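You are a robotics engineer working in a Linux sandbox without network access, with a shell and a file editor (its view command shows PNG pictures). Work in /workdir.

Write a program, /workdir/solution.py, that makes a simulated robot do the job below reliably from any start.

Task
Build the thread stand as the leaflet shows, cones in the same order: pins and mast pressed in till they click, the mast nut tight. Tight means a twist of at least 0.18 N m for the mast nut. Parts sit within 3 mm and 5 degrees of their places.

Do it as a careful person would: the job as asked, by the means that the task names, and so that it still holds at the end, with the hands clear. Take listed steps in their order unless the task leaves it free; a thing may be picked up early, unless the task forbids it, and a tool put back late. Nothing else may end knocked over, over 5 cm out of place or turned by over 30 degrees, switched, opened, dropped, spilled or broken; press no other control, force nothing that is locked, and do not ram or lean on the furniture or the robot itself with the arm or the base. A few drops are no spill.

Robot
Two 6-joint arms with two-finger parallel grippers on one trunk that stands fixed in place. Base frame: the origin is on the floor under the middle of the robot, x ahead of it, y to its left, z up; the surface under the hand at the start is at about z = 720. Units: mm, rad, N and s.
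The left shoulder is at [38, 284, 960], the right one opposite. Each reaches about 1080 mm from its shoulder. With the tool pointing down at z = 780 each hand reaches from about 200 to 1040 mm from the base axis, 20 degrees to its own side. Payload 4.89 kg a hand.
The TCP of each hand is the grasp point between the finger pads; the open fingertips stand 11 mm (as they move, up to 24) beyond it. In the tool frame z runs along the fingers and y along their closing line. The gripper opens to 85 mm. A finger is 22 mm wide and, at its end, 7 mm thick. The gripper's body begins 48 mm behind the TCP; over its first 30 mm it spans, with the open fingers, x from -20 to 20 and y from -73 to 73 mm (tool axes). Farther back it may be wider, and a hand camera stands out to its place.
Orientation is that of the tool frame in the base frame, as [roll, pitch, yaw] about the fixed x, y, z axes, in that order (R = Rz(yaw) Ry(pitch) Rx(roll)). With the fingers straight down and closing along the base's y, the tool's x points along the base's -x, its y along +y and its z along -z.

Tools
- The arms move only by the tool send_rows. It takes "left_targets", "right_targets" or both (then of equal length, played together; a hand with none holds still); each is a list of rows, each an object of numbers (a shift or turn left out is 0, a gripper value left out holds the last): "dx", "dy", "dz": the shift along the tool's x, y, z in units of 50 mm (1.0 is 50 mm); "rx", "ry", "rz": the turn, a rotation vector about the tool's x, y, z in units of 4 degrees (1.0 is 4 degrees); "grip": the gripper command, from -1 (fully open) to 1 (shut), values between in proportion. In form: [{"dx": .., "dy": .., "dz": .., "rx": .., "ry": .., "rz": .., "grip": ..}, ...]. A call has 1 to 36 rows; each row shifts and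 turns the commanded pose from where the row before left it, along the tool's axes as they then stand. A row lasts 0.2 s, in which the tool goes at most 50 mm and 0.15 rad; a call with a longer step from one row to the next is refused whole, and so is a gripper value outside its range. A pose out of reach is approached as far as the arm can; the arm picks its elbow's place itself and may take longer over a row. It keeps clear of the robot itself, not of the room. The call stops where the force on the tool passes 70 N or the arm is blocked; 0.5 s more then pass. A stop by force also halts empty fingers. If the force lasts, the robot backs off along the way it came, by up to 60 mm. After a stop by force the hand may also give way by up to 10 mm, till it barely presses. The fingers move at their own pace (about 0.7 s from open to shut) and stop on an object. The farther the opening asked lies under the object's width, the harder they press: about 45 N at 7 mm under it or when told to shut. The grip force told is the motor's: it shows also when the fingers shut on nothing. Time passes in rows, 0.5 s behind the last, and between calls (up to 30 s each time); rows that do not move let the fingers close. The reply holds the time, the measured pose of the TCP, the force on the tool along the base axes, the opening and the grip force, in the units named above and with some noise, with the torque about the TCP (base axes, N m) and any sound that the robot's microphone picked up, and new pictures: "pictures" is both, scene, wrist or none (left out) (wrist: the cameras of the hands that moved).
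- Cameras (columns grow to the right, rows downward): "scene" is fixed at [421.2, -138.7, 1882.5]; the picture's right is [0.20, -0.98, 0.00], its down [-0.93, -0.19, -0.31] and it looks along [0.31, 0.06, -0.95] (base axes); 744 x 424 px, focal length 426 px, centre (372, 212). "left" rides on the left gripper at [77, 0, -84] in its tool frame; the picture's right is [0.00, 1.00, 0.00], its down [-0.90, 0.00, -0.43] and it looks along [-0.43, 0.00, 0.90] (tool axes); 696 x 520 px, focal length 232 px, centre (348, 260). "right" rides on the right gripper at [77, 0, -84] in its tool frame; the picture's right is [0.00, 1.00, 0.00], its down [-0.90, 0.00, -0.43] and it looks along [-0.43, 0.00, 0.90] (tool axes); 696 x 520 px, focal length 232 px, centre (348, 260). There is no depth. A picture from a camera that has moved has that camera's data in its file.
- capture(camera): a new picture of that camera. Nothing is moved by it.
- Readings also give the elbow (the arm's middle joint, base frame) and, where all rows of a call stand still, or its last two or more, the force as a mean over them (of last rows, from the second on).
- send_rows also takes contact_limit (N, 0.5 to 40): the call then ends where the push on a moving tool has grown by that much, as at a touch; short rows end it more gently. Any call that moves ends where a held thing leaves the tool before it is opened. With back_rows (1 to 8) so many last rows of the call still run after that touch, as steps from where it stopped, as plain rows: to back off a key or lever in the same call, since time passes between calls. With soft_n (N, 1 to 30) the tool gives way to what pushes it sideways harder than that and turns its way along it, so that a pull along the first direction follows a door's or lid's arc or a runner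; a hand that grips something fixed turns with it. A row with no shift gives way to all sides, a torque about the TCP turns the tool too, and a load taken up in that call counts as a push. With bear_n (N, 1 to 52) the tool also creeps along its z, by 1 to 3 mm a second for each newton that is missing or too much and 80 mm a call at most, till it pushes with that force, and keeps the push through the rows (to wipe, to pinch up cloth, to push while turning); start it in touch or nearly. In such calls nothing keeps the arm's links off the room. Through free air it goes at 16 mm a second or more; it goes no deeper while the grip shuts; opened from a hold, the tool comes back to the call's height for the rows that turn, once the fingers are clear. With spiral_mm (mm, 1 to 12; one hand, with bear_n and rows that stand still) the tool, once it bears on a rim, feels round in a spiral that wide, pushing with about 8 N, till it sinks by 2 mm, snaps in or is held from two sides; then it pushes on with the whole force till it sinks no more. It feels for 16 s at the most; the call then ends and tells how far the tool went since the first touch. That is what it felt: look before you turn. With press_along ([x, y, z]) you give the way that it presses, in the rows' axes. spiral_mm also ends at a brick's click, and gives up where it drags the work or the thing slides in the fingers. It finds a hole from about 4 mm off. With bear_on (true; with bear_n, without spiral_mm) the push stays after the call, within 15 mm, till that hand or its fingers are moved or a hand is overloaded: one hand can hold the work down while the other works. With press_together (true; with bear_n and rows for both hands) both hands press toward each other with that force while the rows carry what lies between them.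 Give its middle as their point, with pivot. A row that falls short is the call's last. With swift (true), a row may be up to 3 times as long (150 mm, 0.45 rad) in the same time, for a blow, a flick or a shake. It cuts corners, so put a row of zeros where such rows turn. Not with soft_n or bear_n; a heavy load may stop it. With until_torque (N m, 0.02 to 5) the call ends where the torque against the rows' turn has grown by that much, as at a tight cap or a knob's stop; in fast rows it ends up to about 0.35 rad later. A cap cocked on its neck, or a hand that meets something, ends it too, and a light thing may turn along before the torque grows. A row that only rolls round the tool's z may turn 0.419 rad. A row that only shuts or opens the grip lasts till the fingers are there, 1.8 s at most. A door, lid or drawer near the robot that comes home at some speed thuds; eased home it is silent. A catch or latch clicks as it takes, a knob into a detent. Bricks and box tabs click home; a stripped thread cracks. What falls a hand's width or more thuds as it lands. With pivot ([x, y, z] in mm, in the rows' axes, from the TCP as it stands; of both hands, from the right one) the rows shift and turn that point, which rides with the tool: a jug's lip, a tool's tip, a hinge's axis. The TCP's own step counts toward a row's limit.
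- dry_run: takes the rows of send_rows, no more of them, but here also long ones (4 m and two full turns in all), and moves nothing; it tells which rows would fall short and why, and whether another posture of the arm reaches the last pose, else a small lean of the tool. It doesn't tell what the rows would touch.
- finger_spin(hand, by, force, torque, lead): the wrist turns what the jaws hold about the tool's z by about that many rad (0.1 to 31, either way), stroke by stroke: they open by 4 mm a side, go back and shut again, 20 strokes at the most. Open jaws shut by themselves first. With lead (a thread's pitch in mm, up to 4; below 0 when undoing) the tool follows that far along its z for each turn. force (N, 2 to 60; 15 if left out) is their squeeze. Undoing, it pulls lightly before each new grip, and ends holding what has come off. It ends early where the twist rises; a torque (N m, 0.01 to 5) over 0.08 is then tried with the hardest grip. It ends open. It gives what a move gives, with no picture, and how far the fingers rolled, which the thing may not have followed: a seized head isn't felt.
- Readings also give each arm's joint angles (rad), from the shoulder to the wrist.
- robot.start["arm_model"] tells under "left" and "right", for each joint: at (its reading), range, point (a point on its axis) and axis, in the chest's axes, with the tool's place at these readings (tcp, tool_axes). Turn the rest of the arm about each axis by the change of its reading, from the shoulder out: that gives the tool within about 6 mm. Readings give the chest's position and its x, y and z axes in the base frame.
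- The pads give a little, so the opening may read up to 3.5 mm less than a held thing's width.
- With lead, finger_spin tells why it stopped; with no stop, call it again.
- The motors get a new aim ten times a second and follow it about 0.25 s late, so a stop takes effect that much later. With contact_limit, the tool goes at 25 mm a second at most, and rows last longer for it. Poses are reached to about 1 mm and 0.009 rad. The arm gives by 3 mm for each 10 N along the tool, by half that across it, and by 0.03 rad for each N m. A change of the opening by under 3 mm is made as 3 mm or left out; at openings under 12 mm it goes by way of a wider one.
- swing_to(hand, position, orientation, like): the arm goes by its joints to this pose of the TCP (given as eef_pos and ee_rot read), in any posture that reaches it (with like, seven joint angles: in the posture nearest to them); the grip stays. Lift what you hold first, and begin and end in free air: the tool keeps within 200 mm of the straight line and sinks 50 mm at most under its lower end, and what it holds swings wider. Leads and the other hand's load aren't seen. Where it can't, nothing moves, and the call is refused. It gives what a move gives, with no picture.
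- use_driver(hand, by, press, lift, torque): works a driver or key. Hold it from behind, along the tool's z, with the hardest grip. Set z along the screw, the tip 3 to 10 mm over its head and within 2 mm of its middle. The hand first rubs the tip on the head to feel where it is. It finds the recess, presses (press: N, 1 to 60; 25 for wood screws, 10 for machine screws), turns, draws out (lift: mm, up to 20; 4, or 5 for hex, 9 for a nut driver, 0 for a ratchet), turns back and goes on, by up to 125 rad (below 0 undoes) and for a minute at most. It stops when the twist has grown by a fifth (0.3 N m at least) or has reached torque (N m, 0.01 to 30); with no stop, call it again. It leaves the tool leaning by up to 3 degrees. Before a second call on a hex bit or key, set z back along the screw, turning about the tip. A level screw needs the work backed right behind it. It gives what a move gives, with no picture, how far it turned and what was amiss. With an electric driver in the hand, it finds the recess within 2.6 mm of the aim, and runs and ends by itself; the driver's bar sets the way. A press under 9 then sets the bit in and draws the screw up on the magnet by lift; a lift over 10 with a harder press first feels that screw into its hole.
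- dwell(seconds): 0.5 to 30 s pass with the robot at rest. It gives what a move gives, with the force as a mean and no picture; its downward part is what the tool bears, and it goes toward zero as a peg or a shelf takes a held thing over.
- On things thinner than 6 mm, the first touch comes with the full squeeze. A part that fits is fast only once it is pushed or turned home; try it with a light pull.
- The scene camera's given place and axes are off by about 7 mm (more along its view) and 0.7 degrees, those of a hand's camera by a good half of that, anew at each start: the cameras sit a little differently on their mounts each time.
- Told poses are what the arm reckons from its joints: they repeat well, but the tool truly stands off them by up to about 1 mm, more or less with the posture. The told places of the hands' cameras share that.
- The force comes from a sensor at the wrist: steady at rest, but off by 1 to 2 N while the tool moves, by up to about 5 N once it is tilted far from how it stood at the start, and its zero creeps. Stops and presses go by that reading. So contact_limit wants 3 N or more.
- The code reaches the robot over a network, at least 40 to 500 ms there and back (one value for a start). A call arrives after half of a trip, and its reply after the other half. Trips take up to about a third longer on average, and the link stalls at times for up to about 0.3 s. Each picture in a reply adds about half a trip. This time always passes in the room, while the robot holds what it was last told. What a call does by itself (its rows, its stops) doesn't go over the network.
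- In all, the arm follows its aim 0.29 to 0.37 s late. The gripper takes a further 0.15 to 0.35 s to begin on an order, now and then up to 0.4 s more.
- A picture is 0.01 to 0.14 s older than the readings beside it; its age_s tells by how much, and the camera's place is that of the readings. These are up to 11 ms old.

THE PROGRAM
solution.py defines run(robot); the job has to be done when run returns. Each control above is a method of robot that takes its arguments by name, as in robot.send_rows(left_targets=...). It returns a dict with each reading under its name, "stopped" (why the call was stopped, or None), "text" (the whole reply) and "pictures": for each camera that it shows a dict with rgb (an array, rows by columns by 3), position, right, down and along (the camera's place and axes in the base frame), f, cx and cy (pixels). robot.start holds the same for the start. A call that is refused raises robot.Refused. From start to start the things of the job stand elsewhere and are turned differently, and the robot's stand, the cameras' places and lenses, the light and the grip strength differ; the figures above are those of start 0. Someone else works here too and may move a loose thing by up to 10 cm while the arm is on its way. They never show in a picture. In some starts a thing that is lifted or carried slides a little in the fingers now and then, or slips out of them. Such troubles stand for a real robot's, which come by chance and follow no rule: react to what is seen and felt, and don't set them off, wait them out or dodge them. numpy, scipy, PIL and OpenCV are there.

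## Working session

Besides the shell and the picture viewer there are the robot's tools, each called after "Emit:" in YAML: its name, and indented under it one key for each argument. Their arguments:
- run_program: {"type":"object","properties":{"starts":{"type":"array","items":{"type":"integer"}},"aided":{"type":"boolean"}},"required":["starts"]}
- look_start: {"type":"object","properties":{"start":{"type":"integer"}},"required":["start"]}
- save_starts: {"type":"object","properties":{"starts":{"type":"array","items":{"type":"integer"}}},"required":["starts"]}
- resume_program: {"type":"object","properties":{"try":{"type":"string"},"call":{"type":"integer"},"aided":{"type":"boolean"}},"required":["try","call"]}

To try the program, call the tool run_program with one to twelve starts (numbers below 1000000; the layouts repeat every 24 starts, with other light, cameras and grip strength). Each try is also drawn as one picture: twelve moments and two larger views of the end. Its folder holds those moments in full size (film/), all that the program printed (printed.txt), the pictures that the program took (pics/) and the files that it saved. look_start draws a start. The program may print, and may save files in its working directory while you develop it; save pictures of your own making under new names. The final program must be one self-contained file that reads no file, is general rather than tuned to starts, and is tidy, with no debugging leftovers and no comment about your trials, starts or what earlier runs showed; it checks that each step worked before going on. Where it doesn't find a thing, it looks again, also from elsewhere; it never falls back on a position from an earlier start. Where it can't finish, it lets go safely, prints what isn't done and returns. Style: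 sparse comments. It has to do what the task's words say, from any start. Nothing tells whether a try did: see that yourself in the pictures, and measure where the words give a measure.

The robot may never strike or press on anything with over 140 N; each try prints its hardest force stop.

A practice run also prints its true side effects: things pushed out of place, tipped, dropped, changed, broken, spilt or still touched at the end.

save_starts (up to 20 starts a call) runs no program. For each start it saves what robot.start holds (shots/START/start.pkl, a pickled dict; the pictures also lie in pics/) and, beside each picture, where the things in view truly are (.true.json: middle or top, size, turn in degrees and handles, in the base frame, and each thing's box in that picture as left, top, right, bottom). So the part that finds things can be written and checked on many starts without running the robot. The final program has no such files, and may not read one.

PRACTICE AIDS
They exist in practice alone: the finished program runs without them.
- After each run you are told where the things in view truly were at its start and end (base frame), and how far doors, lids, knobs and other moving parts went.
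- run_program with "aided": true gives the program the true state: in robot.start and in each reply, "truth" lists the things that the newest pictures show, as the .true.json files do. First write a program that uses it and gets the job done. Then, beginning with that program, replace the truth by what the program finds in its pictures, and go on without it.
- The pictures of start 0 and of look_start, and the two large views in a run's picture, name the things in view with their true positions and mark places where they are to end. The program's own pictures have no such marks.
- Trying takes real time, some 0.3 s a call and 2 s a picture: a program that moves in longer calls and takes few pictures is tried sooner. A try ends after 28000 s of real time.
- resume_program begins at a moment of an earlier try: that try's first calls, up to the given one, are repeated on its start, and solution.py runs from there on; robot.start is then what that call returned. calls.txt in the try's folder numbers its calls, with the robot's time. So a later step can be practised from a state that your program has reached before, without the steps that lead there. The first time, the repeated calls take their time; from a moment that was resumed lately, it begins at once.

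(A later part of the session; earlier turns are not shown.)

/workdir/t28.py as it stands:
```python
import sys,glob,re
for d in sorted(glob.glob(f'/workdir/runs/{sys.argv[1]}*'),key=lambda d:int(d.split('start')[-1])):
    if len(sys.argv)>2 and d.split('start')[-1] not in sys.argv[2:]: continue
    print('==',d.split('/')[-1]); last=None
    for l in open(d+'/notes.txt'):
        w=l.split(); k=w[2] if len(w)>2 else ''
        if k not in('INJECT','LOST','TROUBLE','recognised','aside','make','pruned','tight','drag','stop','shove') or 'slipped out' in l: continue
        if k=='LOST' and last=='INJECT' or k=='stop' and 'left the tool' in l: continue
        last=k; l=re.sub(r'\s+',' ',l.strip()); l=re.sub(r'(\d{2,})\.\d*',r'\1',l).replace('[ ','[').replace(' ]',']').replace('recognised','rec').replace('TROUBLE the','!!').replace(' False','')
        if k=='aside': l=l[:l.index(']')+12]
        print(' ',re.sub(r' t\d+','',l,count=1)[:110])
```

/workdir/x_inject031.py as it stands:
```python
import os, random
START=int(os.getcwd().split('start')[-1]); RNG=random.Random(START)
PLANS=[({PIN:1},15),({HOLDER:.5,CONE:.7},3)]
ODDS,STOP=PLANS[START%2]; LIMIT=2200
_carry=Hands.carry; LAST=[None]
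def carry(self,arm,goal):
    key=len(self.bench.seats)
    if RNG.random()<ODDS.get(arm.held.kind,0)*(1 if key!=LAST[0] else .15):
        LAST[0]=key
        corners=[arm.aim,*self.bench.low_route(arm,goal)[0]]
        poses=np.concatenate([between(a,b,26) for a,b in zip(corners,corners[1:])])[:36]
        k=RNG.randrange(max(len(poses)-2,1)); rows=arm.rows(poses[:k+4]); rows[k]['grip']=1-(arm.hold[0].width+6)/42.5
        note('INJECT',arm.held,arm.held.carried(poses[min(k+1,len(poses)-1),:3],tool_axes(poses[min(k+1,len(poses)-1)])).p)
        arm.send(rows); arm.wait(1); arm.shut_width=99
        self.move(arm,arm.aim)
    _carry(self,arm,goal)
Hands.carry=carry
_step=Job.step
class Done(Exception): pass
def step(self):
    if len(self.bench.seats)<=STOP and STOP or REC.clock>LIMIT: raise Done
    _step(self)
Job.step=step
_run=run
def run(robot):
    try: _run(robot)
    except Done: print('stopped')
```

Emit:
run_program:
  starts: [180,181,182,183,184,185,186,187,188,189,190,191]

```text
start 180: the program ran to its end; ended at 1954 s after 949 calls; force stops 2, the hardest at 90 N; side effects: none; picture: runs/031_start180/film.png
truly, at the start (base frame, mm): felt pad middle [600.0, -401.0, 741.0], turned -13.0 degrees; cone holder middle [506.0, -100.0, 740.0], turned 71.0 degrees; brown thread cone middle [936.0, 352.0, 778.0], turned 39.0 degrees; felt pad middle [579.0, -489.0, 741.0], turned -13.0 degrees; cone holder middle [552.0, 288.0, 740.0], turned 103.0 degrees; blue thread cone middle [924.0, 50.0, 778.0], turned -127.0 degrees; felt pad middle [684.0, -421.0, 741.0], turned -13.0 degrees; cone holder middle [862.0, -104.0, 740.0], turned -13.0 degrees; yellow thread cone middle [738.0, 97.0, 778.0], turned 177.0 degrees;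 felt pad middle [663.0, -509.0, 741.0], turned -13.0 degrees; cone holder middle [702.0, 383.0, 740.0], turned -49.0 degrees; white thread cone middle [862.0, 198.0, 778.0], turned -6.0 degrees; thread guide middle [595.0, -53.0, 743.0], turned -97.0 degrees; spool pin middle [839.0, -343.0, 771.0], turned -5.0 degrees; spool pin middle [835.0, -388.0, 771.0], turned -5.0 degrees; spool pin middle [831.0, -433.0, 771.0], turned -5.0 degrees
truly, at the end (base frame, mm): felt pad middle [600.0, -401.0, 741.0], turned -13.0 degrees; cone holder middle [506.0, -100.0, 740.0], turned 71.0 degrees; brown thread cone middle [936.0, 352.0, 778.0], turned 39.0 degrees; felt pad middle [579.0, -489.0, 741.0], turned -13.0 degrees; cone holder middle [552.0, 288.0, 740.0], turned 103.0 degrees; blue thread cone middle [924.0, 50.0, 778.0], turned -127.0 degrees; felt pad middle [683.0, -421.0, 741.0], turned -14.0 degrees; cone holder middle [862.0, -104.0, 740.0], turned -13.0 degrees; yellow thread cone middle [738.0, 97.0, 778.0], turned 177.0 degrees; felt pad middle [663.0, -509.0, 741.0], turned -13.0 degrees; cone holder middle [702.0, 383.0, 740.0], turned -49.0 degrees; white thread cone middle [862.0, 198.0, 778.0], turned -6.0 degrees; thread guide middle [596.0, -50.0, 743.0], turned -99.0 degrees; spool pin middle [697.0, -265.0, 771.0], turned -19.0 degrees; spool pin middle [697.0, -75.0, 771.0], turned 167.0 degrees; spool pin middle [698.0, 5.0, 771.0], turned 150.0 degrees
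stopped

start 181: the program ran to its end; ended at 1985 s after 858 calls; force stops 0; side effects: none; picture: runs/031_start181/film.png
truly, at the start (base frame, mm): felt pad middle [753.0, -421.0, 741.0], turned -3.0 degrees; cone holder middle [912.0, 242.0, 740.0], turned 101.0 degrees; brown thread cone middle [951.0, 159.0, 778.0], turned -119.0 degrees; felt pad middle [749.0, -511.0, 741.0], turned -3.0 degrees; cone holder middle [790.0, 164.0, 740.0], turned 93.0 degrees; blue thread cone middle [1070.0, -42.0, 778.0], turned 51.0 degrees; felt pad middle [839.0, -425.0, 741.0], turned -3.0 degrees; cone holder middle [932.0, -173.0, 740.0], turned -59.0 degrees; yellow thread cone middle [980.0, 356.0, 778.0], turned -126.0 degrees; felt pad middle [835.0, -515.0, 741.0], turned -3.0 degrees; cone holder middle [867.0, 324.0, 740.0], turned -134.0 degrees; white thread cone middle [945.0, 23.0, 778.0], turned 60.0 degrees; thread guide middle [690.0, -56.0, 743.0], turned -90.0 degrees; spool pin middle [943.0, -329.0, 771.0], turned -1.0 degrees; spool pin middle [942.0, -374.0, 771.0], turned -1.0 degrees; spool pin middle [941.0, -419.0, 771.0], turned -1.0 degrees
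truly, at the end (base frame, mm): felt pad middle [797.0, -264.0, 741.0], turned 11.0 degrees; cone holder middle [797.0, -184.0, 765.0], turned -80.0 degrees; brown thread cone middle [797.0, 5.0, 803.0], turned -173.0 degrees; felt pad middle [797.0, 6.0, 741.0], turned 33.0 degrees; blue thread cone middle [797.0, -75.0, 803.0], turned 117.0 degrees; felt pad middle [797.0, -74.0, 741.0], turned 61.0 degrees; yellow thread cone middle [796.0, -184.0, 803.0], turned -161.0 degrees; felt pad middle [797.0, -185.0, 741.0], turned 57.0 degrees; cone holder middle [797.0, -74.0, 765.0], turned -83.0 degrees; white thread cone middle [796.0, -265.0, 803.0], turned 54.0 degrees; thread guide middle [690.0, -56.0, 743.0], turned -90.0 degrees; spool pin middle [797.0, -74.0, 771.0], turned 67.0 degrees; spool pin middle [797.0, -183.0, 771.0], turned 79.0 degrees; mast middle [939.0, -514.0, 844.0], turned -91.0 degrees; mast nut middle [661.0, -301.0, 728.0], turned -177.0 degrees; stand base middle [797.0, -130.0, 742.0], turned -90.0 degrees
stopped

start 182: the program ran to its end; ended at 1616 s after 748 calls; force stops 0; side effects: none; picture: runs/031_start182/film.png
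truly, at the start (base frame, mm): felt pad middle [768.0, -228.0, 741.0], turned -7.0 degrees; cone holder middle [1049.0, 130.0, 740.0], turned 23.0 degrees; brown thread cone middle [921.0, 273.0, 778.0], turned 99.0 degrees; felt pad middle [757.0, -317.0, 741.0], turned -7.0 degrees; cone holder middle [562.0, 260.0, 740.0], turned -128.0 degrees; blue thread cone middle [798.0, 275.0, 778.0], turned 179.0 degrees; felt pad middle [854.0, -238.0, 741.0], turned -7.0 degrees; cone holder middle [1040.0, 43.0, 740.0], turned -111.0 degrees; yellow thread cone middle [788.0, 381.0, 778.0], turned -34.0 degrees; felt pad middle [842.0, -328.0, 741.0], turned -7.0 degrees; cone holder middle [994.0, 343.0, 740.0], turned -4.0 degrees; white thread cone middle [668.0, 240.0, 778.0], turned -56.0 degrees; thread guide middle [653.0, 5.0, 743.0], turned -74.0 degrees; spool pin middle [938.0, -197.0, 771.0], turned 1.0 degrees; spool pin middle [939.0, -242.0, 771.0], turned 1.0 degrees; spool pin middle [940.0, -287.0, 771.0], turned 1.0 degrees
truly, at the end (base frame, mm): felt pad middle [768.0, -228.0, 741.0], turned -7.0 degrees; cone holder middle [1049.0, 130.0, 740.0], turned 23.0 degrees; brown thread cone middle [921.0, 273.0, 778.0], turned 99.0 degrees; felt pad middle [757.0, -317.0, 741.0], turned -7.0 degrees; cone holder middle [562.0, 260.0, 740.0], turned -128.0 degrees; blue thread cone middle [798.0, 275.0, 778.0], turned 179.0 degrees; felt pad middle [852.0, -238.0, 741.0], turned -4.0 degrees; cone holder middle [1040.0, 43.0, 740.0], turned -111.0 degrees; yellow thread cone middle [788.0, 381.0, 778.0], turned -34.0 degrees; felt pad middle [842.0, -328.0, 741.0], turned -7.0 degrees; cone holder middle [994.0, 343.0, 740.0], turned -4.0 degrees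; white thread cone middle [668.0, 240.0, 778.0], turned -56.0 degrees; thread guide middle [653.0, 5.0, 743.0], turned -74.0 degrees; spool pin middle [938.0, -197.0, 771.0], turned 1.0 degrees; spool pin middle [939.0, -242.0, 771.0], turned 1.0 degrees; spool pin middle [899.0, -248.0, 725.0], turned -174.0 degrees
Not finished: the pin is out of reach. Still to mount: pin, pin, pin, pin, pad, pad, pad, pad, holder, holder, holder, holder, brown cone, blue cone, yellow cone, white cone, mast, guide, nut.

start 183: the program ran to its end; ended at 2248 s after 916 calls; force stops 0; side effects: none; picture: runs/031_start183/film.png
truly, at the start (base frame, mm): felt pad middle [718.0, -285.0, 741.0], turned 8.0 degrees; cone holder middle [873.0, 482.0, 740.0], turned 52.0 degrees; brown thread cone middle [613.0, 280.0, 778.0], turned 49.0 degrees; felt pad middle [730.0, -374.0, 741.0], turned 8.0 degrees; cone holder middle [666.0, 177.0, 740.0], turned 18.0 degrees; blue thread cone middle [749.0, 236.0, 778.0], turned -30.0 degrees; felt pad middle [803.0, -274.0, 741.0], turned 8.0 degrees; cone holder middle [633.0, -118.0, 740.0], turned 174.0 degrees; yellow thread cone middle [848.0, 311.0, 778.0], turned -71.0 degrees; felt pad middle [815.0, -363.0, 741.0], turned 8.0 degrees; cone holder middle [1031.0, 92.0, 740.0], turned -56.0 degrees; white thread cone middle [943.0, 337.0, 778.0], turned -78.0 degrees; thread guide middle [710.0, -52.0, 743.0], turned -87.0 degrees; spool pin middle [913.0, -284.0, 771.0], turned 1.0 degrees; spool pin middle [914.0, -329.0, 771.0], turned 1.0 degrees; spool pin middle [915.0, -374.0, 771.0], turned 1.0 degrees
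truly, at the end (base frame, mm): felt pad middle [797.0, 26.0, 741.0], turned 60.0 degrees; brown thread cone middle [797.0, 107.0, 803.0], turned 108.0 degrees; felt pad middle [797.0, -165.0, 741.0], turned 22.0 degrees; blue thread cone middle [798.0, 24.0, 803.0], turned -63.0 degrees; felt pad middle [797.0, 105.0, 741.0], turned 33.0 degrees; cone holder middle [798.0, -165.0, 765.0], turned 180.0 degrees; yellow thread cone middle [798.0, -85.0, 803.0], turned -97.0 degrees; felt pad middle [797.0, -84.0, 741.0], turned 63.0 degrees; white thread cone middle [570.0, 170.0, 778.0], turned 90.0 degrees; thread guide middle [710.0, -52.0, 743.0], turned -87.0 degrees; spool pin middle [797.0, -165.0, 771.0], turned 65.0 degrees; mast middle [917.0, -470.0, 844.0], turned -89.0 degrees; mast nut middle [802.0, -568.0, 728.0], turned 119.0 degrees; stand base middle [797.0, -30.0, 742.0], turned -90.0 degrees; guide rest middle [710.0, -52.0, 729.0], turned -87.0 degrees; pad board middle [767.0, -324.0, 731.0], turned -82.0 degrees
stopped

start 184: the program ran to its end; ended at 2215 s after 963 calls; force stops 0; side effects: none; picture: runs/031_start184/film.png
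truly, at the start (base frame, mm): felt pad middle [726.0, -324.0, 741.0], turned -3.0 degrees; cone holder middle [615.0, 166.0, 740.0], turned -111.0 degrees; brown thread cone middle [979.0, 471.0, 778.0], turned 98.0 degrees; felt pad middle [721.0, -414.0, 741.0], turned -3.0 degrees; cone holder middle [689.0, 228.0, 740.0], turned 154.0 degrees; blue thread cone middle [620.0, 327.0, 778.0], turned 89.0 degrees; felt pad middle [812.0, -329.0, 741.0], turned -3.0 degrees; cone holder middle [893.0, 50.0, 740.0], turned 104.0 degrees; yellow thread cone middle [1074.0, 274.0, 778.0], turned 113.0 degrees; felt pad middle [807.0, -418.0, 741.0], turned -3.0 degrees; cone holder middle [980.0, -59.0, 740.0], turned 144.0 degrees; white thread cone middle [865.0, 289.0, 778.0], turned -90.0 degrees; thread guide middle [667.0, -27.0, 743.0], turned -65.0 degrees; spool pin middle [925.0, -291.0, 771.0], turned 0.0 degrees; spool pin middle [925.0, -336.0, 771.0], turned 0.0 degrees; spool pin middle [925.0, -381.0, 771.0], turned 0.0 degrees
truly, at the end (base frame, mm): felt pad middle [726.0, -324.0, 741.0], turned -3.0 degrees; cone holder middle [615.0, 166.0, 740.0], turned -111.0 degrees; brown thread cone middle [979.0, 471.0, 778.0], turned 98.0 degrees; felt pad middle [721.0, -414.0, 741.0], turned -3.0 degrees; cone holder middle [689.0, 228.0, 740.0], turned 154.0 degrees; blue thread cone middle [620.0, 327.0, 778.0], turned 89.0 degrees; felt pad middle [806.0, -329.0, 744.0], turned -5.0 degrees; cone holder middle [893.0, 50.0, 740.0], turned 104.0 degrees; yellow thread cone middle [1074.0, 274.0, 778.0], turned 113.0 degrees; felt pad middle [807.0, -418.0, 741.0], turned -3.0 degrees; cone holder middle [980.0, -59.0, 740.0], turned 144.0 degrees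; white thread cone middle [865.0, 289.0, 778.0], turned -90.0 degrees; thread guide middle [667.0, -27.0, 743.0], turned -65.0 degrees; spool pin middle [798.0, -216.0, 771.0], turned -75.0 degrees; spool pin middle [1029.0, -125.0, 725.0], turned 169.0 degrees; spool pin middle [797.0, -135.0, 771.0], turned -9.0 degrees
stopped

start 185: the program ran to its end; ended at 2012 s after 815 calls; force stops 0; side effects: none; picture: runs/031_start185/film.png
truly, at the start (base frame, mm): felt pad middle [719.0, -254.0, 741.0], turned -20.0 degrees; cone holder middle [904.0, 265.0, 740.0], turned -84.0 degrees; brown thread cone middle [903.0, 156.0, 778.0], turned 15.0 degrees; felt pad middle [688.0, -338.0, 741.0], turned -20.0 degrees; cone holder middle [774.0, 288.0, 740.0], turned -158.0 degrees; blue thread cone middle [958.0, -29.0, 778.0], turned 107.0 degrees; felt pad middle [799.0, -283.0, 741.0], turned -20.0 degrees; cone holder middle [1009.0, 304.0, 740.0], turned 7.0 degrees; yellow thread cone middle [616.0, 324.0, 778.0], turned -25.0 degrees; felt pad middle [768.0, -368.0, 741.0], turned -20.0 degrees; cone holder middle [565.0, 222.0, 740.0], turned 59.0 degrees; white thread cone middle [892.0, 347.0, 778.0], turned 139.0 degrees; thread guide middle [647.0, 0.0, 743.0], turned -95.0 degrees; spool pin middle [917.0, -226.0, 771.0], turned 2.0 degrees; spool pin middle [918.0, -271.0, 771.0], turned 2.0 degrees; spool pin middle [920.0, -316.0, 771.0], turned 2.0 degrees
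truly, at the end (base frame, mm): felt pad middle [797.0, -35.0, 741.0], turned 31.0 degrees; brown thread cone middle [797.0, 156.0, 803.0], turned -30.0 degrees; felt pad middle [796.0, -115.0, 741.0], turned -5.0 degrees; blue thread cone middle [798.0, 76.0, 803.0], turned -2.0 degrees; felt pad middle [797.0, 154.0, 741.0], turned 21.0 degrees; yellow thread cone middle [796.0, -35.0, 803.0], turned -13.0 degrees; felt pad middle [797.0, 75.0, 741.0], turned 31.0 degrees; white thread cone middle [798.0, -114.0, 803.0], turned 84.0 degrees; thread guide middle [647.0, 0.0, 743.0], turned -95.0 degrees; mast middle [924.0, -411.0, 844.0], turned -88.0 degrees; mast nut middle [932.0, -475.0, 728.0], turned 84.0 degrees; stand base middle [797.0, 20.0, 742.0], turned -90.0 degrees; guide rest middle [647.0, 0.0, 729.0], turned -95.0 degrees; pad board middle [744.0, -311.0, 731.0], turned -110.0 degrees; pin block middle [920.0, -321.0, 740.0], turned -88.0 degrees
stopped

start 186: the program ran to its end; ended at 1198 s after 552 calls; force stops 0; side effects: none; picture: runs/031_start186/film.png
truly, at the start (base frame, mm): felt pad middle [722.0, -161.0, 741.0], turned 0.0 degrees; cone holder middle [632.0, -27.0, 740.0], turned 70.0 degrees; brown thread cone middle [1009.0, 168.0, 778.0], turned 84.0 degrees; felt pad middle [722.0, -251.0, 741.0], turned 0.0 degrees; cone holder middle [746.0, 317.0, 740.0], turned -109.0 degrees; blue thread cone middle [912.0, 529.0, 778.0], turned -176.0 degrees; felt pad middle [808.0, -161.0, 741.0], turned 0.0 degrees; cone holder middle [947.0, 43.0, 740.0], turned -85.0 degrees; yellow thread cone middle [1064.0, 429.0, 778.0], turned 125.0 degrees; felt pad middle [808.0, -251.0, 741.0], turned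 0.0 degrees; cone holder middle [976.0, 319.0, 740.0], turned 140.0 degrees; white thread cone middle [573.0, 334.0, 778.0], turned 53.0 degrees; thread guide middle [707.0, 55.0, 743.0], turned -91.0 degrees; spool pin middle [936.0, -172.0, 771.0], turned 1.0 degrees; spool pin middle [937.0, -217.0, 771.0], turned 1.0 degrees; spool pin middle [938.0, -262.0, 771.0], turned 1.0 degrees
truly, at the end (base frame, mm): felt pad middle [722.0, -161.0, 741.0], turned 0.0 degrees; cone holder middle [632.0, -27.0, 740.0], turned 70.0 degrees; brown thread cone middle [1009.0, 168.0, 778.0], turned 84.0 degrees; felt pad middle [722.0, -251.0, 741.0], turned 0.0 degrees; cone holder middle [746.0, 317.0, 740.0], turned -109.0 degrees; blue thread cone middle [912.0, 529.0, 778.0], turned -176.0 degrees; felt pad middle [808.0, -161.0, 741.0], turned 0.0 degrees; cone holder middle [947.0, 43.0, 740.0], turned -85.0 degrees; yellow thread cone middle [1064.0, 429.0, 778.0], turned 125.0 degrees; felt pad middle [808.0, -251.0, 741.0], turned 0.0 degrees; cone holder middle [976.0, 319.0, 740.0], turned 140.0 degrees; white thread cone middle [573.0, 334.0, 778.0], turned 53.0 degrees; thread guide middle [707.0, 55.0, 743.0], turned -91.0 degrees; spool pin middle [937.0, -172.0, 771.0], turned 1.0 degrees; spool pin middle [984.0, -58.0, 725.0], turned -1.0 degrees; spool pin middle [938.0, -262.0, 771.0], turned 1.0 degrees
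Not finished: the pin was not found. Still to mount: pin, pin, pin, pin, pad, pad, pad, pad, holder, holder, holder, holder, brown cone, blue cone, yellow cone, white cone, mast, guide, nut.

start 187: the program ran to its end; ended at 1646 s after 784 calls; force stops 0; side effects: none; picture: runs/031_start187/film.png
truly, at the start (base frame, mm): felt pad middle [693.0, -345.0, 741.0], turned 13.0 degrees; cone holder middle [951.0, -76.0, 740.0], turned -96.0 degrees; brown thread cone middle [1067.0, 115.0, 778.0], turned -169.0 degrees; felt pad middle [713.0, -433.0, 741.0], turned 13.0 degrees; cone holder middle [776.0, 200.0, 740.0], turned -84.0 degrees; blue thread cone middle [649.0, 241.0, 778.0], turned -45.0 degrees; felt pad middle [777.0, -326.0, 741.0], turned 13.0 degrees; cone holder middle [932.0, 322.0, 740.0], turned 166.0 degrees; yellow thread cone middle [865.0, 94.0, 778.0], turned 102.0 degrees; felt pad middle [797.0, -414.0, 741.0], turned 13.0 degrees; cone holder middle [632.0, 352.0, 740.0], turned 105.0 degrees; white thread cone middle [970.0, 34.0, 778.0], turned -175.0 degrees; thread guide middle [660.0, 29.0, 743.0], turned -92.0 degrees; spool pin middle [898.0, -192.0, 771.0], turned -1.0 degrees; spool pin middle [897.0, -237.0, 771.0], turned -1.0 degrees; spool pin middle [896.0, -282.0, 771.0], turned -1.0 degrees
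truly, at the end (base frame, mm): felt pad middle [747.0, -214.0, 741.0], turned 21.0 degrees; brown thread cone middle [747.0, 56.0, 803.0], turned -8.0 degrees; felt pad middle [746.0, 54.0, 741.0], turned 50.0 degrees; cone holder middle [746.0, 55.0, 765.0], turned -94.0 degrees; blue thread cone middle [747.0, -23.0, 803.0], turned -86.0 degrees; felt pad middle [747.0, -25.0, 741.0], turned 56.0 degrees; yellow thread cone middle [746.0, -135.0, 803.0], turned 82.0 degrees; felt pad middle [748.0, -134.0, 741.0], turned 70.0 degrees; white thread cone middle [747.0, -214.0, 803.0], turned -140.0 degrees; thread guide middle [661.0, 30.0, 743.0], turned -92.0 degrees; spool pin middle [747.0, 55.0, 771.0], turned -29.0 degrees; mast middle [895.0, -377.0, 844.0], turned -92.0 degrees; mast nut middle [540.0, -336.0, 728.0], turned -34.0 degrees; guide rest middle [660.0, 29.0, 729.0], turned -92.0 degrees; stand base middle [747.0, -80.0, 742.0], turned -90.0 degrees; pin block middle [898.0, -287.0, 740.0], turned -92.0 degrees
stopped

start 188: the program ran to its end; ended at 2416 s after 1059 calls; force stops 0; side effects: none; picture: runs/031_start188/film.png
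truly, at the start (base frame, mm): felt pad middle [736.0, -227.0, 741.0], turned -4.0 degrees; cone holder middle [638.0, 329.0, 740.0], turned 66.0 degrees; brown thread cone middle [799.0, 329.0, 778.0], turned -146.0 degrees; felt pad middle [729.0, -317.0, 741.0], turned -4.0 degrees; cone holder middle [921.0, 433.0, 740.0], turned -41.0 degrees; blue thread cone middle [948.0, 525.0, 778.0], turned -160.0 degrees; felt pad middle [822.0, -234.0, 741.0], turned -4.0 degrees; cone holder middle [717.0, 254.0, 740.0], turned -166.0 degrees; yellow thread cone middle [1012.0, 254.0, 778.0], turned 50.0 degrees; felt pad middle [815.0, -323.0, 741.0], turned -4.0 degrees; cone holder middle [796.0, 456.0, 740.0], turned -111.0 degrees; white thread cone middle [615.0, 237.0, 778.0], turned 60.0 degrees; thread guide middle [706.0, 56.0, 743.0], turned -86.0 degrees; spool pin middle [919.0, -223.0, 771.0], turned 1.0 degrees; spool pin middle [920.0, -268.0, 771.0], turned 1.0 degrees; spool pin middle [921.0, -312.0, 771.0], turned 1.0 degrees
truly, at the end (base frame, mm): felt pad middle [734.0, -226.0, 741.0], turned -6.0 degrees; cone holder middle [638.0, 329.0, 740.0], turned 66.0 degrees; brown thread cone middle [799.0, 329.0, 778.0], turned -146.0 degrees; felt pad middle [729.0, -317.0, 741.0], turned -4.0 degrees; cone holder middle [921.0, 433.0, 740.0], turned -41.0 degrees; blue thread cone middle [948.0, 525.0, 778.0], turned -160.0 degrees; felt pad middle [778.0, -262.0, 737.0], turned -119.0 degrees; cone holder middle [717.0, 254.0, 740.0], turned -166.0 degrees; yellow thread cone middle [1012.0, 254.0, 778.0], turned 50.0 degrees; felt pad middle [815.0, -323.0, 741.0], turned -4.0 degrees; cone holder middle [796.0, 456.0, 740.0], turned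 -111.0 degrees; thread guide middle [706.0, 56.0, 743.0], turned -86.0 degrees; spool pin middle [919.0, -223.0, 771.0], turned 1.0 degrees; spool pin middle [920.0, -268.0, 771.0], turned 1.0 degrees; spool pin middle [817.0, -285.0, 731.0], turned -114.0 degrees; spool pin middle [922.0, -357.0, 771.0], turned 1.0 degrees
stopped

start 189: the program ran to its end; ended at 1586 s after 776 calls; force stops 0; side effects: none; picture: runs/031_start189/film.png
truly, at the start (base frame, mm): felt pad middle [694.0, -326.0, 741.0], turned 3.0 degrees; cone holder middle [863.0, 148.0, 740.0], turned 87.0 degrees; brown thread cone middle [994.0, 101.0, 778.0], turned 12.0 degrees; felt pad middle [699.0, -416.0, 741.0], turned 3.0 degrees; cone holder middle [806.0, 324.0, 740.0], turned 4.0 degrees; blue thread cone middle [959.0, 506.0, 778.0], turned -123.0 degrees; felt pad middle [780.0, -321.0, 741.0], turned 3.0 degrees; cone holder middle [781.0, 437.0, 740.0], turned -14.0 degrees; yellow thread cone middle [1055.0, 277.0, 778.0], turned -25.0 degrees; felt pad middle [785.0, -411.0, 741.0], turned 3.0 degrees; cone holder middle [573.0, 254.0, 740.0], turned 159.0 degrees; white thread cone middle [787.0, 246.0, 778.0], turned -72.0 degrees; thread guide middle [609.0, -12.0, 743.0], turned -77.0 degrees; spool pin middle [883.0, -182.0, 771.0], turned -3.0 degrees; spool pin middle [880.0, -227.0, 771.0], turned -3.0 degrees; spool pin middle [877.0, -272.0, 771.0], turned -3.0 degrees
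truly, at the end (base frame, mm): felt pad middle [747.0, -165.0, 741.0], turned 17.0 degrees; brown thread cone middle [747.0, 105.0, 803.0], turned 6.0 degrees; felt pad middle [747.0, 105.0, 741.0], turned 40.0 degrees; blue thread cone middle [746.0, 24.0, 803.0], turned -158.0 degrees; felt pad middle [747.0, -84.0, 741.0], turned 59.0 degrees; yellow thread cone middle [746.0, -85.0, 803.0], turned -41.0 degrees; felt pad middle [747.0, 25.0, 741.0], turned 61.0 degrees; white thread cone middle [747.0, -164.0, 803.0], turned -98.0 degrees; thread guide middle [609.0, -12.0, 743.0], turned -77.0 degrees; mast middle [872.0, -366.0, 844.0], turned -93.0 degrees; mast nut middle [820.0, -516.0, 728.0], turned 158.0 degrees; stand base middle [747.0, -30.0, 742.0], turned -90.0 degrees; guide rest middle [609.0, -12.0, 729.0], turned -77.0 degrees; pin block middle [877.0, -277.0, 740.0], turned -93.0 degrees; pad board middle [739.0, -369.0, 731.0], turned -87.0 degrees; leaflet middle [1045.0, -276.0, 853.0], turned -91.0 degrees
stopped

start 190: the program ran to its end; ended at 2227 s after 996 calls; force stops 1, the hardest at 70 N; side effects: none; picture: runs/031_start190/film.png
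truly, at the start (base frame, mm): felt pad middle [655.0, -260.0, 741.0], turned 17.0 degrees; cone holder middle [835.0, 260.0, 740.0], turned -7.0 degrees; brown thread cone middle [999.0, 390.0, 778.0], turned -59.0 degrees; felt pad middle [682.0, -346.0, 741.0], turned 17.0 degrees; cone holder middle [673.0, 493.0, 740.0], turned -6.0 degrees; blue thread cone middle [969.0, 151.0, 778.0], turned 4.0 degrees; felt pad middle [737.0, -235.0, 741.0], turned 17.0 degrees; cone holder middle [834.0, 116.0, 740.0], turned -152.0 degrees; yellow thread cone middle [854.0, 356.0, 778.0], turned 170.0 degrees; felt pad middle [764.0, -321.0, 741.0], turned 17.0 degrees; cone holder middle [650.0, 203.0, 740.0], turned 67.0 degrees; white thread cone middle [870.0, 496.0, 778.0], turned -45.0 degrees; thread guide middle [624.0, -4.0, 743.0], turned -99.0 degrees; spool pin middle [885.0, -255.0, 771.0], turned 3.0 degrees; spool pin middle [887.0, -300.0, 771.0], turned 3.0 degrees; spool pin middle [890.0, -345.0, 771.0], turned 3.0 degrees
truly, at the end (base frame, mm): felt pad middle [655.0, -260.0, 741.0], turned 17.0 degrees; cone holder middle [835.0, 260.0, 740.0], turned -7.0 degrees; brown thread cone middle [999.0, 390.0, 778.0], turned -59.0 degrees; felt pad middle [682.0, -346.0, 741.0], turned 17.0 degrees; cone holder middle [673.0, 493.0, 740.0], turned -6.0 degrees; blue thread cone middle [969.0, 151.0, 778.0], turned 4.0 degrees; felt pad middle [737.0, -235.0, 741.0], turned 17.0 degrees; cone holder middle [834.0, 116.0, 740.0], turned -152.0 degrees; yellow thread cone middle [854.0, 356.0, 778.0], turned 170.0 degrees; felt pad middle [764.0, -321.0, 741.0], turned 17.0 degrees; cone holder middle [650.0, 203.0, 740.0], turned 67.0 degrees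; white thread cone middle [870.0, 496.0, 778.0], turned -45.0 degrees; thread guide middle [621.0, -5.0, 743.0], turned -100.0 degrees; spool pin middle [692.0, 38.0, 725.0], turned -10.0 degrees; spool pin middle [747.0, -115.0, 771.0], turned 96.0 degrees; spool pin middle [747.0, 155.0, 771.0], turned 83.0 degrees
stopped

start 191: the program ran to its end; ended at 1838 s after 806 calls; force stops 0; side effects: none; picture: runs/031_start191/film.png
truly, at the start (base frame, mm): felt pad middle [720.0, -326.0, 741.0], turned 6.0 degrees; cone holder middle [661.0, -47.0, 740.0], turned 17.0 degrees; brown thread cone middle [969.0, 274.0, 778.0], turned -102.0 degrees; felt pad middle [729.0, -416.0, 741.0], turned 6.0 degrees; cone holder middle [628.0, 328.0, 740.0], turned -50.0 degrees; blue thread cone middle [695.0, 231.0, 778.0], turned -72.0 degrees; felt pad middle [806.0, -318.0, 741.0], turned 6.0 degrees; cone holder middle [1041.0, 75.0, 740.0], turned -162.0 degrees; yellow thread cone middle [923.0, 439.0, 778.0], turned -111.0 degrees; felt pad middle [815.0, -407.0, 741.0], turned 6.0 degrees; cone holder middle [833.0, 209.0, 740.0], turned 155.0 degrees; white thread cone middle [853.0, 345.0, 778.0], turned -34.0 degrees; thread guide middle [757.0, 2.0, 743.0], turned -93.0 degrees; spool pin middle [980.0, -290.0, 771.0], turned -3.0 degrees; spool pin middle [977.0, -335.0, 771.0], turned -3.0 degrees; spool pin middle [975.0, -380.0, 771.0], turned -3.0 degrees
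truly, at the end (base frame, mm): felt pad middle [832.0, -174.0, 741.0], turned 17.0 degrees; brown thread cone middle [834.0, 96.0, 803.0], turned -139.0 degrees; felt pad middle [833.0, -93.0, 741.0], turned 62.0 degrees; blue thread cone middle [833.0, 16.0, 803.0], turned -114.0 degrees; felt pad middle [833.0, 17.0, 741.0], turned 54.0 degrees; cone holder middle [832.0, -174.0, 765.0], turned -144.0 degrees; yellow thread cone middle [833.0, -94.0, 803.0], turned -146.0 degrees; felt pad middle [834.0, 95.0, 741.0], turned 44.0 degrees; white thread cone middle [831.0, -174.0, 803.0], turned -19.0 degrees; thread guide middle [632.0, -130.0, 725.0], turned -46.0 degrees; spool pin middle [832.0, -174.0, 771.0], turned 42.0 degrees; mast middle [969.0, -475.0, 844.0], turned -93.0 degrees; mast nut middle [864.0, -561.0, 728.0], turned 20.0 degrees; stand base middle [832.0, -39.0, 742.0], turned -90.0 degrees; guide rest middle [756.0, -4.0, 729.0], turned -93.0 degrees; pad board middle [768.0, -367.0, 731.0], turned -84.0 degrees
stopped
```

```bash
cd /workdir; grep -l EXCEPTION runs/031_*/notes.txt; export OMP_NUM_THREADS=1; python t28.py 031 180 182 186; (for s in 186 182 190; do python rp.py 031_start$s old9 x_inject031.py; done > rp1.log 2>&1 &); (for s in 184 188 180; do python rp.py 031_start$s old9 x_inject031.py; done > rp2.log 2>&1 &)
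```

```text
== 031_start180
  79 INJECT pin [691 -297 769]
  134 rec pin [618 -324 724] [-0.45, 0.89, -0.0] 0.73 1.67
  146 INJECT pin [640 -211 761]
  200 rec pin [538 -308 724] [0.95, -0.31, -0.0] 0.73 1.50
  211 INJECT pin [600 -284 771]
  266 rec pin [672 -290 742] [-1.0, 0.09, -0.0] 0.52 1.37
  299 INJECT pin [768 -357 770]
  355 rec pin [797 -311 724] [-0.11, 0.99, -0.0] 0.47 1.27
  366 INJECT pin [798 -342 786]
  421 rec pin [795 -294 724] [0.22, -0.98, 0.0] 0.43 1.18
  426 stop stopped in row 6 (right hand): the force on the tool passed its limit at 74 N (the reading [986 -420 
  426 !! right arm was stopped: stopped in row 6 (right hand): the force on the tool passed its limit at 74 N (t
  474 stop stopped in row 3 (right hand): the force on the tool passed its limit at 90 N (the reading [500 -700 
  474 !! right arm was stopped: stopped in row 3 (right hand): the force on the tool passed its limit at 90 N (t
  523 rec pin [910 -512 724] [0.03, 1.0, 0.0] 0.16 0.88
  533 rec pin [795 -293 724] [-0.22, 0.97, -0.0] 0.42 0.79
  537 rec pin [1220 -658 724] [0.08, 1.0, -0.0] 0.01 0.66
  548 INJECT pin [784 -339 752]
  603 rec pin [781 -280 724] [0.36, -0.93, 0.0] 0.55 0.95
  635 INJECT pin [713 -204 769]
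  690 rec pin [789 -231 724] [1.0, 0.01, 0.0] 0.75 1.45
  703 !! base is not where it was
  724 INJECT pin [784 -464 782]
  779 rec pin [729 -417 727] [0.74, -0.67, -0.07] 0.65 0.89
  779 aside pin [478 15 724] 5.11 right
  805 INJECT pin [518 -40 759]
  860 rec pin [565 35 724] [0.67, 0.74, -0.0] 0.63 1.48
  860 aside pin [397 -45 724] 8.96 right
  871 INJECT pin [489 -19 770]
  926 rec pin [546 32 724] [0.66, 0.75, 0.0] 0.68 1.38
== 031_start182
  79 INJECT pin [873 -247 794]
  134 rec pin [895 -204 724] [0.14, -0.99, 0.0] 0.60 1.23
  134 aside pin [622 -310 724] 15 right [
  146 LOST pin [886 -158 767] 0.00 39 None
  197 rec pin [894 -208 724] [-0.1, 1.0, -0.0] 0.74 1.42
  197 shove pin 4.42 right [886 -143 746 0.1 0.] [5.4 -56 0.]
  257 rec pin [898 -247 724] [-0.1, 0.99, -0.0] 0.52 1.22
  257 shove pin inf left [871 -184 746 -3. -0.9] [5.7 -56 0.]
  257 !! pin is out of reach
  306 rec pin [898 -247 724] [0.11, -0.99, -0.0] 0.52 1.32
  306 shove pin inf right [883 -184 745 0.1 0.] [6.1 -56 0.]
  306 !! pin is out of reach
  355 rec pin [898 -249 724] [-0.11, 0.99, 0.0] 0.59 1.12
  355 shove pin inf None None None
  355 !! pin is out of reach
  404 rec pin [898 -249 724] [-0.1, 0.99, 0.0] 0.51 1.30
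  404 shove pin inf left [871 -186 746 -3. -0.9] [5.8 -56 0.]
  404 !! pin is out of reach
  453 rec pin [898 -248 724] [0.1, -0.99, -0.0] 0.53 1.31
  453 shove pin inf right [884 -184 745 0.1 0.] [5.7 -56 0.]
  453 !! pin is out of reach
  502 rec pin [898 -247 724] [0.1, -0.99, 0.0] 0.54 1.30
  502 shove pin inf right [883 -183 745 0.1 0.] [5.7 -56 0.]
  502 !! pin is out of reach
  550 rec pin [898 -248 724] [-0.1, 0.99, 0.0] 0.57 1.12
  550 shove pin inf left [871 -185 746 -3. -0.9] [5.8 -56 0.]
  550 !! pin is out of reach
  599 rec pin [898 -248 724] [0.1, -1.0, 0.0] 0.54 1.37
  599 shove pin inf right [884 -184 745 0.1 0.] [5.5 -56 0.]
  599 !! pin is out of reach
  648 rec pin [898 -248 724] [-0.11, 0.99, -0.0] 0.52 1.34
  648 shove pin inf None None None
  648 !! pin is out of reach
  697 rec pin [898 -249 724] [-0.11, 0.99, 0.0] 0.54 1.14
  697 shove pin inf None None None
  697 !! pin is out of reach
  746 rec pin [898 -247 724] [0.11, -0.99, -0.0] 0.54 1.31
== 031_start186
  68 aside nut [506 20 720] 0.00 right
  95 INJECT pin [843 -115 770]
  150 rec pin [937 -217 771] [0.0, 0.0, 1.0] 0.05 0.97 True
  154 rec pin [982 -42 725] [-0.01, -1.0, -0.0] 0.26 0.20
  165 rec pin [795 124 771] [0.0, 0.0, 1.0] 0.02 -0.07 True
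  195 rec pin [1198 245 725] [0.01, -1.0, 0.0] 0.39 0.62
  205 rec pin [796 14 771] [0.0, 0.0, 1.0] 0.13 0.50 True
  210 rec pin [982 -56 725] [-0.02, -1.0, 0.0] 0.25 0.41
  210 !! pin was not found
  258 rec pin [937 -217 771] [0.0, 0.0, 1.0] 0.05 0.64 True
  262 rec pin [982 -39 725] [0.01, 1.0, 0.0] 0.24 0.13
  273 rec pin [796 15 771] [0.0, 0.0, 1.0] 0.12 -0.06 True
  303 rec pin [1197 -8.2 725] [-0.0, 1.0, -0.0] 0.16 0.43
  314 rec pin [796 -65 771] [0.0, 0.0, 1.0] 0.05 0.43 True
  324 rec pin [1001 -193 725] [-0.07, -1.0, 0.0] 0.01 0.38
  324 !! pin was not found
  372 rec pin [978 -277 730] [0.01, 0.99, -0.12] 0.06 0.40
  376 rec pin [982 -39 725] [0.01, 1.0, -0.0] 0.23 0.09
  387 rec pin [796 125 771] [0.0, 0.0, 1.0] 0.03 -0.04 True
  422 rec pin [427 -668 725] [-0.01, 1.0, -0.0] -0.08 0.40
  433 rec pin [364 651 725] [0.0, -1.0, 0.0] 0.08 0.37
  443 rec pin [796 205 771] [0.0, 0.0, 1.0] 0.03 0.31 True
  443 !! pin was not found
  490 rec pin [937 -217 771] [0.0, 0.0, 1.0] 0.05 0.24 True
  494 rec pin [982 -42 725] [-0.01, -1.0, 0.0] 0.24 0.13
  505 rec pin [796 15 771] [0.0, 0.0, 1.0] 0.14 -0.06 True
  535 rec pin [982 -56 725] [-0.02, -1.0, 0.01] 0.28 0.36
  545 rec pin [1003 -284 725] [-0.09, -1.0, -0.0] 0.06 0.32
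  550 rec pin [1196 241 725] [0.0, 1.0, 0.0] 0.11 0.26
```

```bash
cd /workdir && export OMP_NUM_THREADS=1; python t28.py 031 184 188 190
```

```text
== 031_start184
  105 INJECT pin [868 -349 783]
  161 rec pin [997 -388 767] [0.16, 0.02, 0.99] 0.54 1.27
  172 rec brown cone [893 -346 781] [-0.72, 0.61, -0.33] 0.29 0.94
  183 rec brown cone [929 -369 785] [-0.14, -0.99, -0.1] 0.34 0.87
  221 rec brown cone [929 -412 785] [0.07, 0.99, -0.1] 0.24 1.12
  232 rec brown cone [950 -296 784] [0.9, 0.14, -0.41] 0.35 1.10
  242 rec brown cone [750 -362 749] [0.99, -0.13, -0.1] 0.22 0.95
  246 !! pin is not where it was
  295 rec pin [833 -294 729] [-0.54, 0.84, -0.01] 0.78 1.31
  305 rec brown cone [924 -374 785] [-0.14, 0.99, -0.1] 0.28 0.68
  341 rec brown cone [781 -375 749] [-0.98, 0.2, -0.1] 0.24 0.94
  351 rec brown cone [891 -345 817] [0.02, 0.73, 0.68] 0.28 0.82
  362 rec brown cone [929 -407 785] [0.07, -0.99, -0.1] 0.27 0.76
  421 INJECT pin [880 -176 770]
  476 rec pin [878 -128 725] [-0.17, 0.99, -0.0] 0.74 1.29
  486 rec brown cone [989 -311 764] [0.8, -0.23, -0.55] 0.32 1.02
  496 rec brown cone [929 -319 785] [-0.02, 1.0, -0.1] 0.25 0.67
  506 rec brown cone [928 -353 785] [-0.06, -0.99, -0.1] 0.32 0.66
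  566 INJECT pin [862 -55 770]
  623 rec pin [878 -16 725] [0.15, 0.99, -0.0] 0.58 1.60
  630 !! pin is not where it was
  679 rec pin [878 -16 725] [-0.15, -0.99, -0.0] 0.58 1.61
  713 INJECT pin [845 -143 770]
  762 rec pin [1026 -131 725] [0.22, 0.98, 0.0] 0.56 1.35
  762 aside pin [495 65 725] 6.64 right
  771 !! hand met something on its way to the pin
  810 aside pin [496 -25 725] 7.47 right
  819 !! hand met something on its way to the pin
  858 aside pin [495 65 725] 8.72 right
  867 !! hand met something on its way to the pin
  906 aside pin [495 -25 725] 10 right [
  915 !! hand met something on its way to the pin
  954 aside pin [495 65 725] 12 right [
  963 !! hand met something on its way to the pin
== 031_start188
  68 aside nut [577 0. 719] 1.11 right
  95 INJECT pin [863 -267 794]
  150 rec pin [818 -285 728] [-0.92, 0.4, -0.0] 0.49 0.92
  161 rec pin [921 -313 770] [0.0, 0.0, 1.0] 0.11 0.88 True
  171 rec pin [797 -116 770] [0.0, 0.0, 1.0] 0.05 -0.08 True
  175 !! pin is not where it was
  224 rec pin [818 -285 729] [-0.91, 0.41, -0.01] 0.45 1.18
  235 rec pin [921 -313 770] [0.0, 0.0, 1.0] 0.13 0.02 True
  246 rec pin [797 73 770] [0.0, 0.0, 1.0] 0.04 -0.09 True
  251 !! pin is not where it was
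  299 rec pin [818 -285 729] [-0.91, 0.4, -0.01] 0.48 0.68
  309 rec pin [817 -285 730] [-0.91, 0.4, 0.04] 0.58 0.42
  320 rec pin [921 -313 770] [0.0, 0.0, 1.0] 0.15 -0.01 True
  324 !! pin is not where it was
  373 rec pin [819 -285 728] [-0.91, 0.4, -0.0] 0.48 0.48
  384 rec pin [921 -313 770] [0.0, 0.0, 1.0] 0.10 -0.01 True
  394 rec pin [797 -36 770] [0.0, 0.0, 1.0] 0.09 -0.17 True
  398 !! pin is not where it was
  447 rec pin [818 -285 728] [-0.91, 0.4, -0.0] 0.49 0.43
  458 rec pin [921 -313 770] [0.0, 0.0, 1.0] 0.14 0.00 True
  468 rec pin [797 -115 770] [0.0, 0.0, 1.0] 0.07 -0.03 True
  473 !! pin is not where it was
  521 rec pin [817 -285 728] [-0.92, 0.4, -0.0] 0.45 0.49
  532 rec pin [921 -313 770] [0.0, 0.0, 1.0] 0.09 -0.00 True
  542 rec pin [797 -116 770] [0.0, 0.0, 1.0] 0.07 -0.08 True
  546 !! pin is not where it was
  595 rec pin [818 -285 728] [0.91, -0.41, -0.0] 0.49 0.29
  605 rec pin [817 -285 731] [-0.91, 0.41, 0.05] 0.57 0.17
  616 rec pin [921 -313 770] [0.0, 0.0, 1.0] 0.15 0.00 True
  620 !! pin is not where it was
  669 rec pin [818 -285 728] [0.92, -0.39, -0.0] 0.48 0.27
  679 rec pin [817 -285 729] [-0.91, 0.41, -0.0] 0.56 0.11
  690 rec pin [921 -313 770] [0.0, 0.0, 1.0] 0.15 -0.00 True
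  695 !! pin is not where it was
  743 rec pin [837 -293 728] [0.92, -0.39, -0.0] 0.46 0.20
  753 rec pin [817 -285 729] [0.91, -0.4, -0.01] 0.49 0.08
  764 rec pin [921 -313 770] [0.0, 0.0, 1.0] 0.11 0.00 True
  801 rec pin [1013 -351 724] [-0.13, -0.99, 0.0] 0.06 0.53
  805 rec pin [1210 -513 724] [0.34, 0.94, -0.0] -0.03 0.43
  815 rec pin [458 -824 729] [-0.02, 0.99, 0.11] 0.05 0.38
  815 !! pin was not found
  863 rec pin [835 -293 728] [0.92, -0.4, 0.0] 0.46 0.18
  874 rec pin [921 -313 770] [0.0, 0.0, 1.0] 0.11 0.00 True
  884 rec pin [797 -116 770] [0.0, 0.0, 1.0] 0.06 -0.04 True
  920 rec pin [728 3.4 725] [0.07, -1.0, -0.0] 0.20 0.74
  930 rec pin [962 -361 724] [0.01, 1.0, 0.0] -0.09 0.45
  941 rec pin [797 74 770] [0.0, 0.0, 1.0] 0.03 0.36 True
  941 !! pin was not found
  988 rec pin [818 -285 728] [-0.92, 0.4, 0.0] 0.46 0.14
  998 rec pin [817 -285 729] [-0.92, 0.4, 0.01] 0.51 0.05
  1009 rec pin [921 -313 770] [0.0, 0.0, 1.0] 0.11 -0.00 True
  1039 rec pin [1197 -506 734] [-0.96, 0.14, 0.22] -0.04 0.88
  1049 rec pin [962 -362 724] [-0.0, 1.0, 0.0] -0.09 0.48
  1059 rec pin [797 -36 770] [0.0, 0.0, 1.0] 0.10 0.42 True
== 031_start190
  79 INJECT pin [773 -157 770]
  134 rec pin [890 -345 771] [0.0, 0.0, 1.0] 0.10 0.94 True
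  144 rec pin [779 -132 743] [0.19, -0.98, 0.0] 0.44 0.48
  154 rec pin [747 -115 771] [0.0, 0.0, 1.0] 0.02 0.25 True
  187 INJECT pin [822 -199 770]
  242 rec pin [917 -351 765] [-0.06, 1.0, -0.0] 0.14 0.92
  252 rec pin [806 -156 725] [0.17, -0.99, 0.0] 0.48 0.82
  262 rec pin [805 -157 725] [0.14, -0.99, -0.0] 0.57 0.75
  294 INJECT pin [854 -205 782]
  349 rec pin [829 -168 725] [0.59, -0.81, -0.0] 0.73 1.02
  360 INJECT pin [789 -23 767]
  415 rec pin [858 -66 725] [0.79, -0.61, -0.0] 0.75 0.84
  426 INJECT pin [768 81 768]
  482 rec pin [857 89 725] [1.0, 0.03, -0.01] 0.71 1.47
  482 aside pin [477 -25 725] 4.48 left 
  493 INJECT pin [584 33 798]
  548 rec pin [698 -91 727] [0.04, -1.0, 0.05] 0.61 1.09
  548 shove pin 5.99 right [691 -26 746 0. 0.] [2.4 -57 0.]
  608 rec pin [699 -132 725] [-0.02, -1.0, 0.0] 0.53 1.38
  621 !! fingers did not close on the pin
  669 rec pin [696 -129 725] [0.05, 1.0, -0.0] 0.57 1.02
  669 aside pin [532 180 725] 14 right [
  713 INJECT pin [689 -32 767]
  769 rec pin [691 40 725] [0.19, 0.98, -0.0] 0.68 1.63
  769 shove pin 0.17 left [687 107 753 -0.2 0.6] [-19 -100 0.]
  828 rec pin [691 40 725] [0.19, 0.98, 0.0] 0.69 1.76
  828 shove pin 0.80 right [687 107 753 3. -0.6] [-19 -100 0.]
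  889 rec pin [691 40 725] [0.18, 0.98, -0.0] 0.71 1.78
  889 shove pin 6.00 left [687 107 753 -0.2 0.6] [-18 -100 0.]
  897 stop stopped in row 5 (left hand): the force on the tool passed its limit at 70 N (the readings [688 113 7
  948 rec pin [691 40 725] [-0.19, -0.98, 0.0] 0.68 1.74
  948 shove pin inf None None None
  948 !! pin is out of reach
  996 rec pin [691 40 725] [-0.19, -0.98, 0.0] 0.69 1.36
```

```bash
cd /workdir && sed -n '/^421 /,/^523 /p' runs/031_start180/notes.txt | cut -c1-420; cat t11.py | head -30; python t11.py 031_start180 420 430; python t11.py 031_start180 470 478
```

```text
421 t852 recognised pin [ 795.3 -294.3  724.8] [0.22, -0.98, 0.0] 0.43 1.18 False
426 t865 stop stopped in row 6 (right hand): the force on the tool passed its limit at 74 N (the reading [ 986.4 -420.3  883.1] [-12.4  -0.5   2.7]
426 t865 TROUBLE the right arm was stopped: stopped in row 6 (right hand): the force on the tool passed its limit at 74 N (the readings are from after the stop); the commanded pose is now the measured one
469 t935 guesses pin [(array([ 837., -434.,  771.]), 0.86), (array([1236., -402.,  725.]), 0.44), (array([1137., -750.,  725.]), 0.41), (array([ 843., -390.,  771.]), 0.37), (array([ 800., -294.,  725.]), 0.34), (array([1241., -199.,  725.]), 0.25)]
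474 t965 stop stopped in row 3 (right hand): the force on the tool passed its limit at 90 N (the reading [ 500.8 -700.6  745.8] [-0.6  3.9  9.7]
474 t965 TROUBLE the right arm was stopped: stopped in row 3 (right hand): the force on the tool passed its limit at 90 N (the readings are from after the stop); the commanded pose is now the measured one
513 t1028 guesses pin [(array([ 945., -507.,  725.]), 0.88), (array([ 794., -286.,  725.]), 0.79), (array([1162., -783.,  733.]), 0.66), (array([ 916., -338.,  725.]), 0.46), (array([1112., -650.,  725.]), 0.4), (array([ 924., -378.,  725.]), 0.38)]
523 t1074 recognised pin [ 910.7 -512.6  724.8] [0.03, 1.0, 0.0] 0.16 0.88 False
import sys,glob,dev,numpy as np
from scipy.spatial.transform import Rotation
np.set_printoptions(suppress=True,precision=1,linewidth=200)
L=dev.log(glob.glob(f'/workdir/runs/{sys.argv[1]}')[0]); lo,hi=int(sys.argv[2]),int(sys.argv[3])
for i in range(lo,hi+1):
    name,kw,rep=L[i]
    if name=='capture':
        tr=[(t['name'],np.array(t['centre']),t.get('tilt')) for t in rep.get('truth',[]) if any(w in t['name'] for w in sys.argv[4:])]
        print(i,'capture',kw['camera'],tr); continue
    side='left' if 'left_targets' in kw or kw.get('hand')=='left' else 'right'
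    rows=kw.get(side+'_targets',[]); R=Rotation.from_euler('xyz',rep[side+'_ee_rot']).as_matrix()
    print(i,name,side,len(rows),{k:v for k,v in kw.items() if 'targets' not in k and k!='press_along'},np.array(rep[side+'_eef_pos']),'yaw %.2f tilt %.2f'%(np.arctan2(-R[0,1],R[1,1]),np.arctan2(-R[2,0],-R[2,2])),'F',np.array(rep[side+'_ft_force']),'w',rep[side+'_grip_width'],rep[side+'_gripper_force'],(rep['stopped'] or '')[20:80],[l for l in rep['text'].split('\n') if 'heard' in l])
420 capture right []
421 send_rows right 9 {} [ 884.6 -296.1 1021.8] yaw 0.71 tilt -0.00 F [-0.4  0.6 -0.2] w 84.8 0.1  []
422 send_rows right 12 {} [ 907.1 -437.4  882.3] yaw -0.50 tilt 0.00 F [-1.   1.4  0.5] w 84.8 0.1  []
423 send_rows right 8 {} [ 905.1 -437.5  791.4] yaw -0.49 tilt 0.00 F [-2.6  0.9  3. ] w 85.6 1.0  []
424 capture right []
425 send_rows right 9 {} [ 981.9 -420.4  890.1] yaw -1.01 tilt 0.31 F [-7.4  4.9 12.1] w 84.0 0.0  []
426 send_rows right 7 {} [ 986.4 -420.3  883.1] yaw -0.98 tilt 0.35 F [-12.4  -0.5   2.7] w 82.8 0.0 ght hand): the force on the tool passed its limit at 74 N (t []
427 send_rows right 17 {} [ 985.3 -419.8  993.3] yaw -0.98 tilt 0.34 F [ 0.3 -0.7 -0.7] w 84.8 0.0  []
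428 send_rows left 6 {} [ 640.5  430.3 1056.1] yaw 0.00 tilt -0.01 F [-0.3 -0.6 -0.1] w 85.2 0.0  []
429 send_rows left 1 {} [ 640.4  429.9 1059.5] yaw 0.00 tilt -0.01 F [-0.1 -0.5 -0.4] w 85.2 0.1  []
430 capture left []
470 send_rows right 24 {} [ 545.2 -825.3  796.3] yaw 2.14 tilt -0.42 F [-0.2 -1.1 -0.5] w 84.8 0.0  []
471 send_rows right 13 {} [ 506.3 -803.9  770.5] yaw 2.13 tilt -0.42 F [ 0.7 -1.6 -0.5] w 84.8 0.2  []
472 capture right []
473 send_rows right 10 {} [ 526.8 -730.2  750.7] yaw 1.23 tilt -0.45 F [-2.5 -3.4  5.2] w 85.2 0.1  []
474 send_rows right 14 {} [ 500.8 -700.6  745.8] yaw 1.24 tilt -0.46 F [-0.6  3.9  9.7] w 84.0 0.0 ght hand): the force on the tool passed its limit at 90 N (t []
475 send_rows right 16 {} [ 475.4 -598.8 1085.1] yaw 0.00 tilt 0.02 F [-0.9 -0.5 -0.5] w 81.6 0.1  []
476 send_rows left 6 {} [ 639.1  430.2 1056.1] yaw -0.00 tilt -0.01 F [ 0.1 -0.9  0.4] w 85.2 0.1  []
477 send_rows left 1 {} [ 640.2  430.  1060.2] yaw -0.00 tilt -0.01 F [-0.1 -0.9 -0.3] w 85.2 0.1  []
478 capture left []
```

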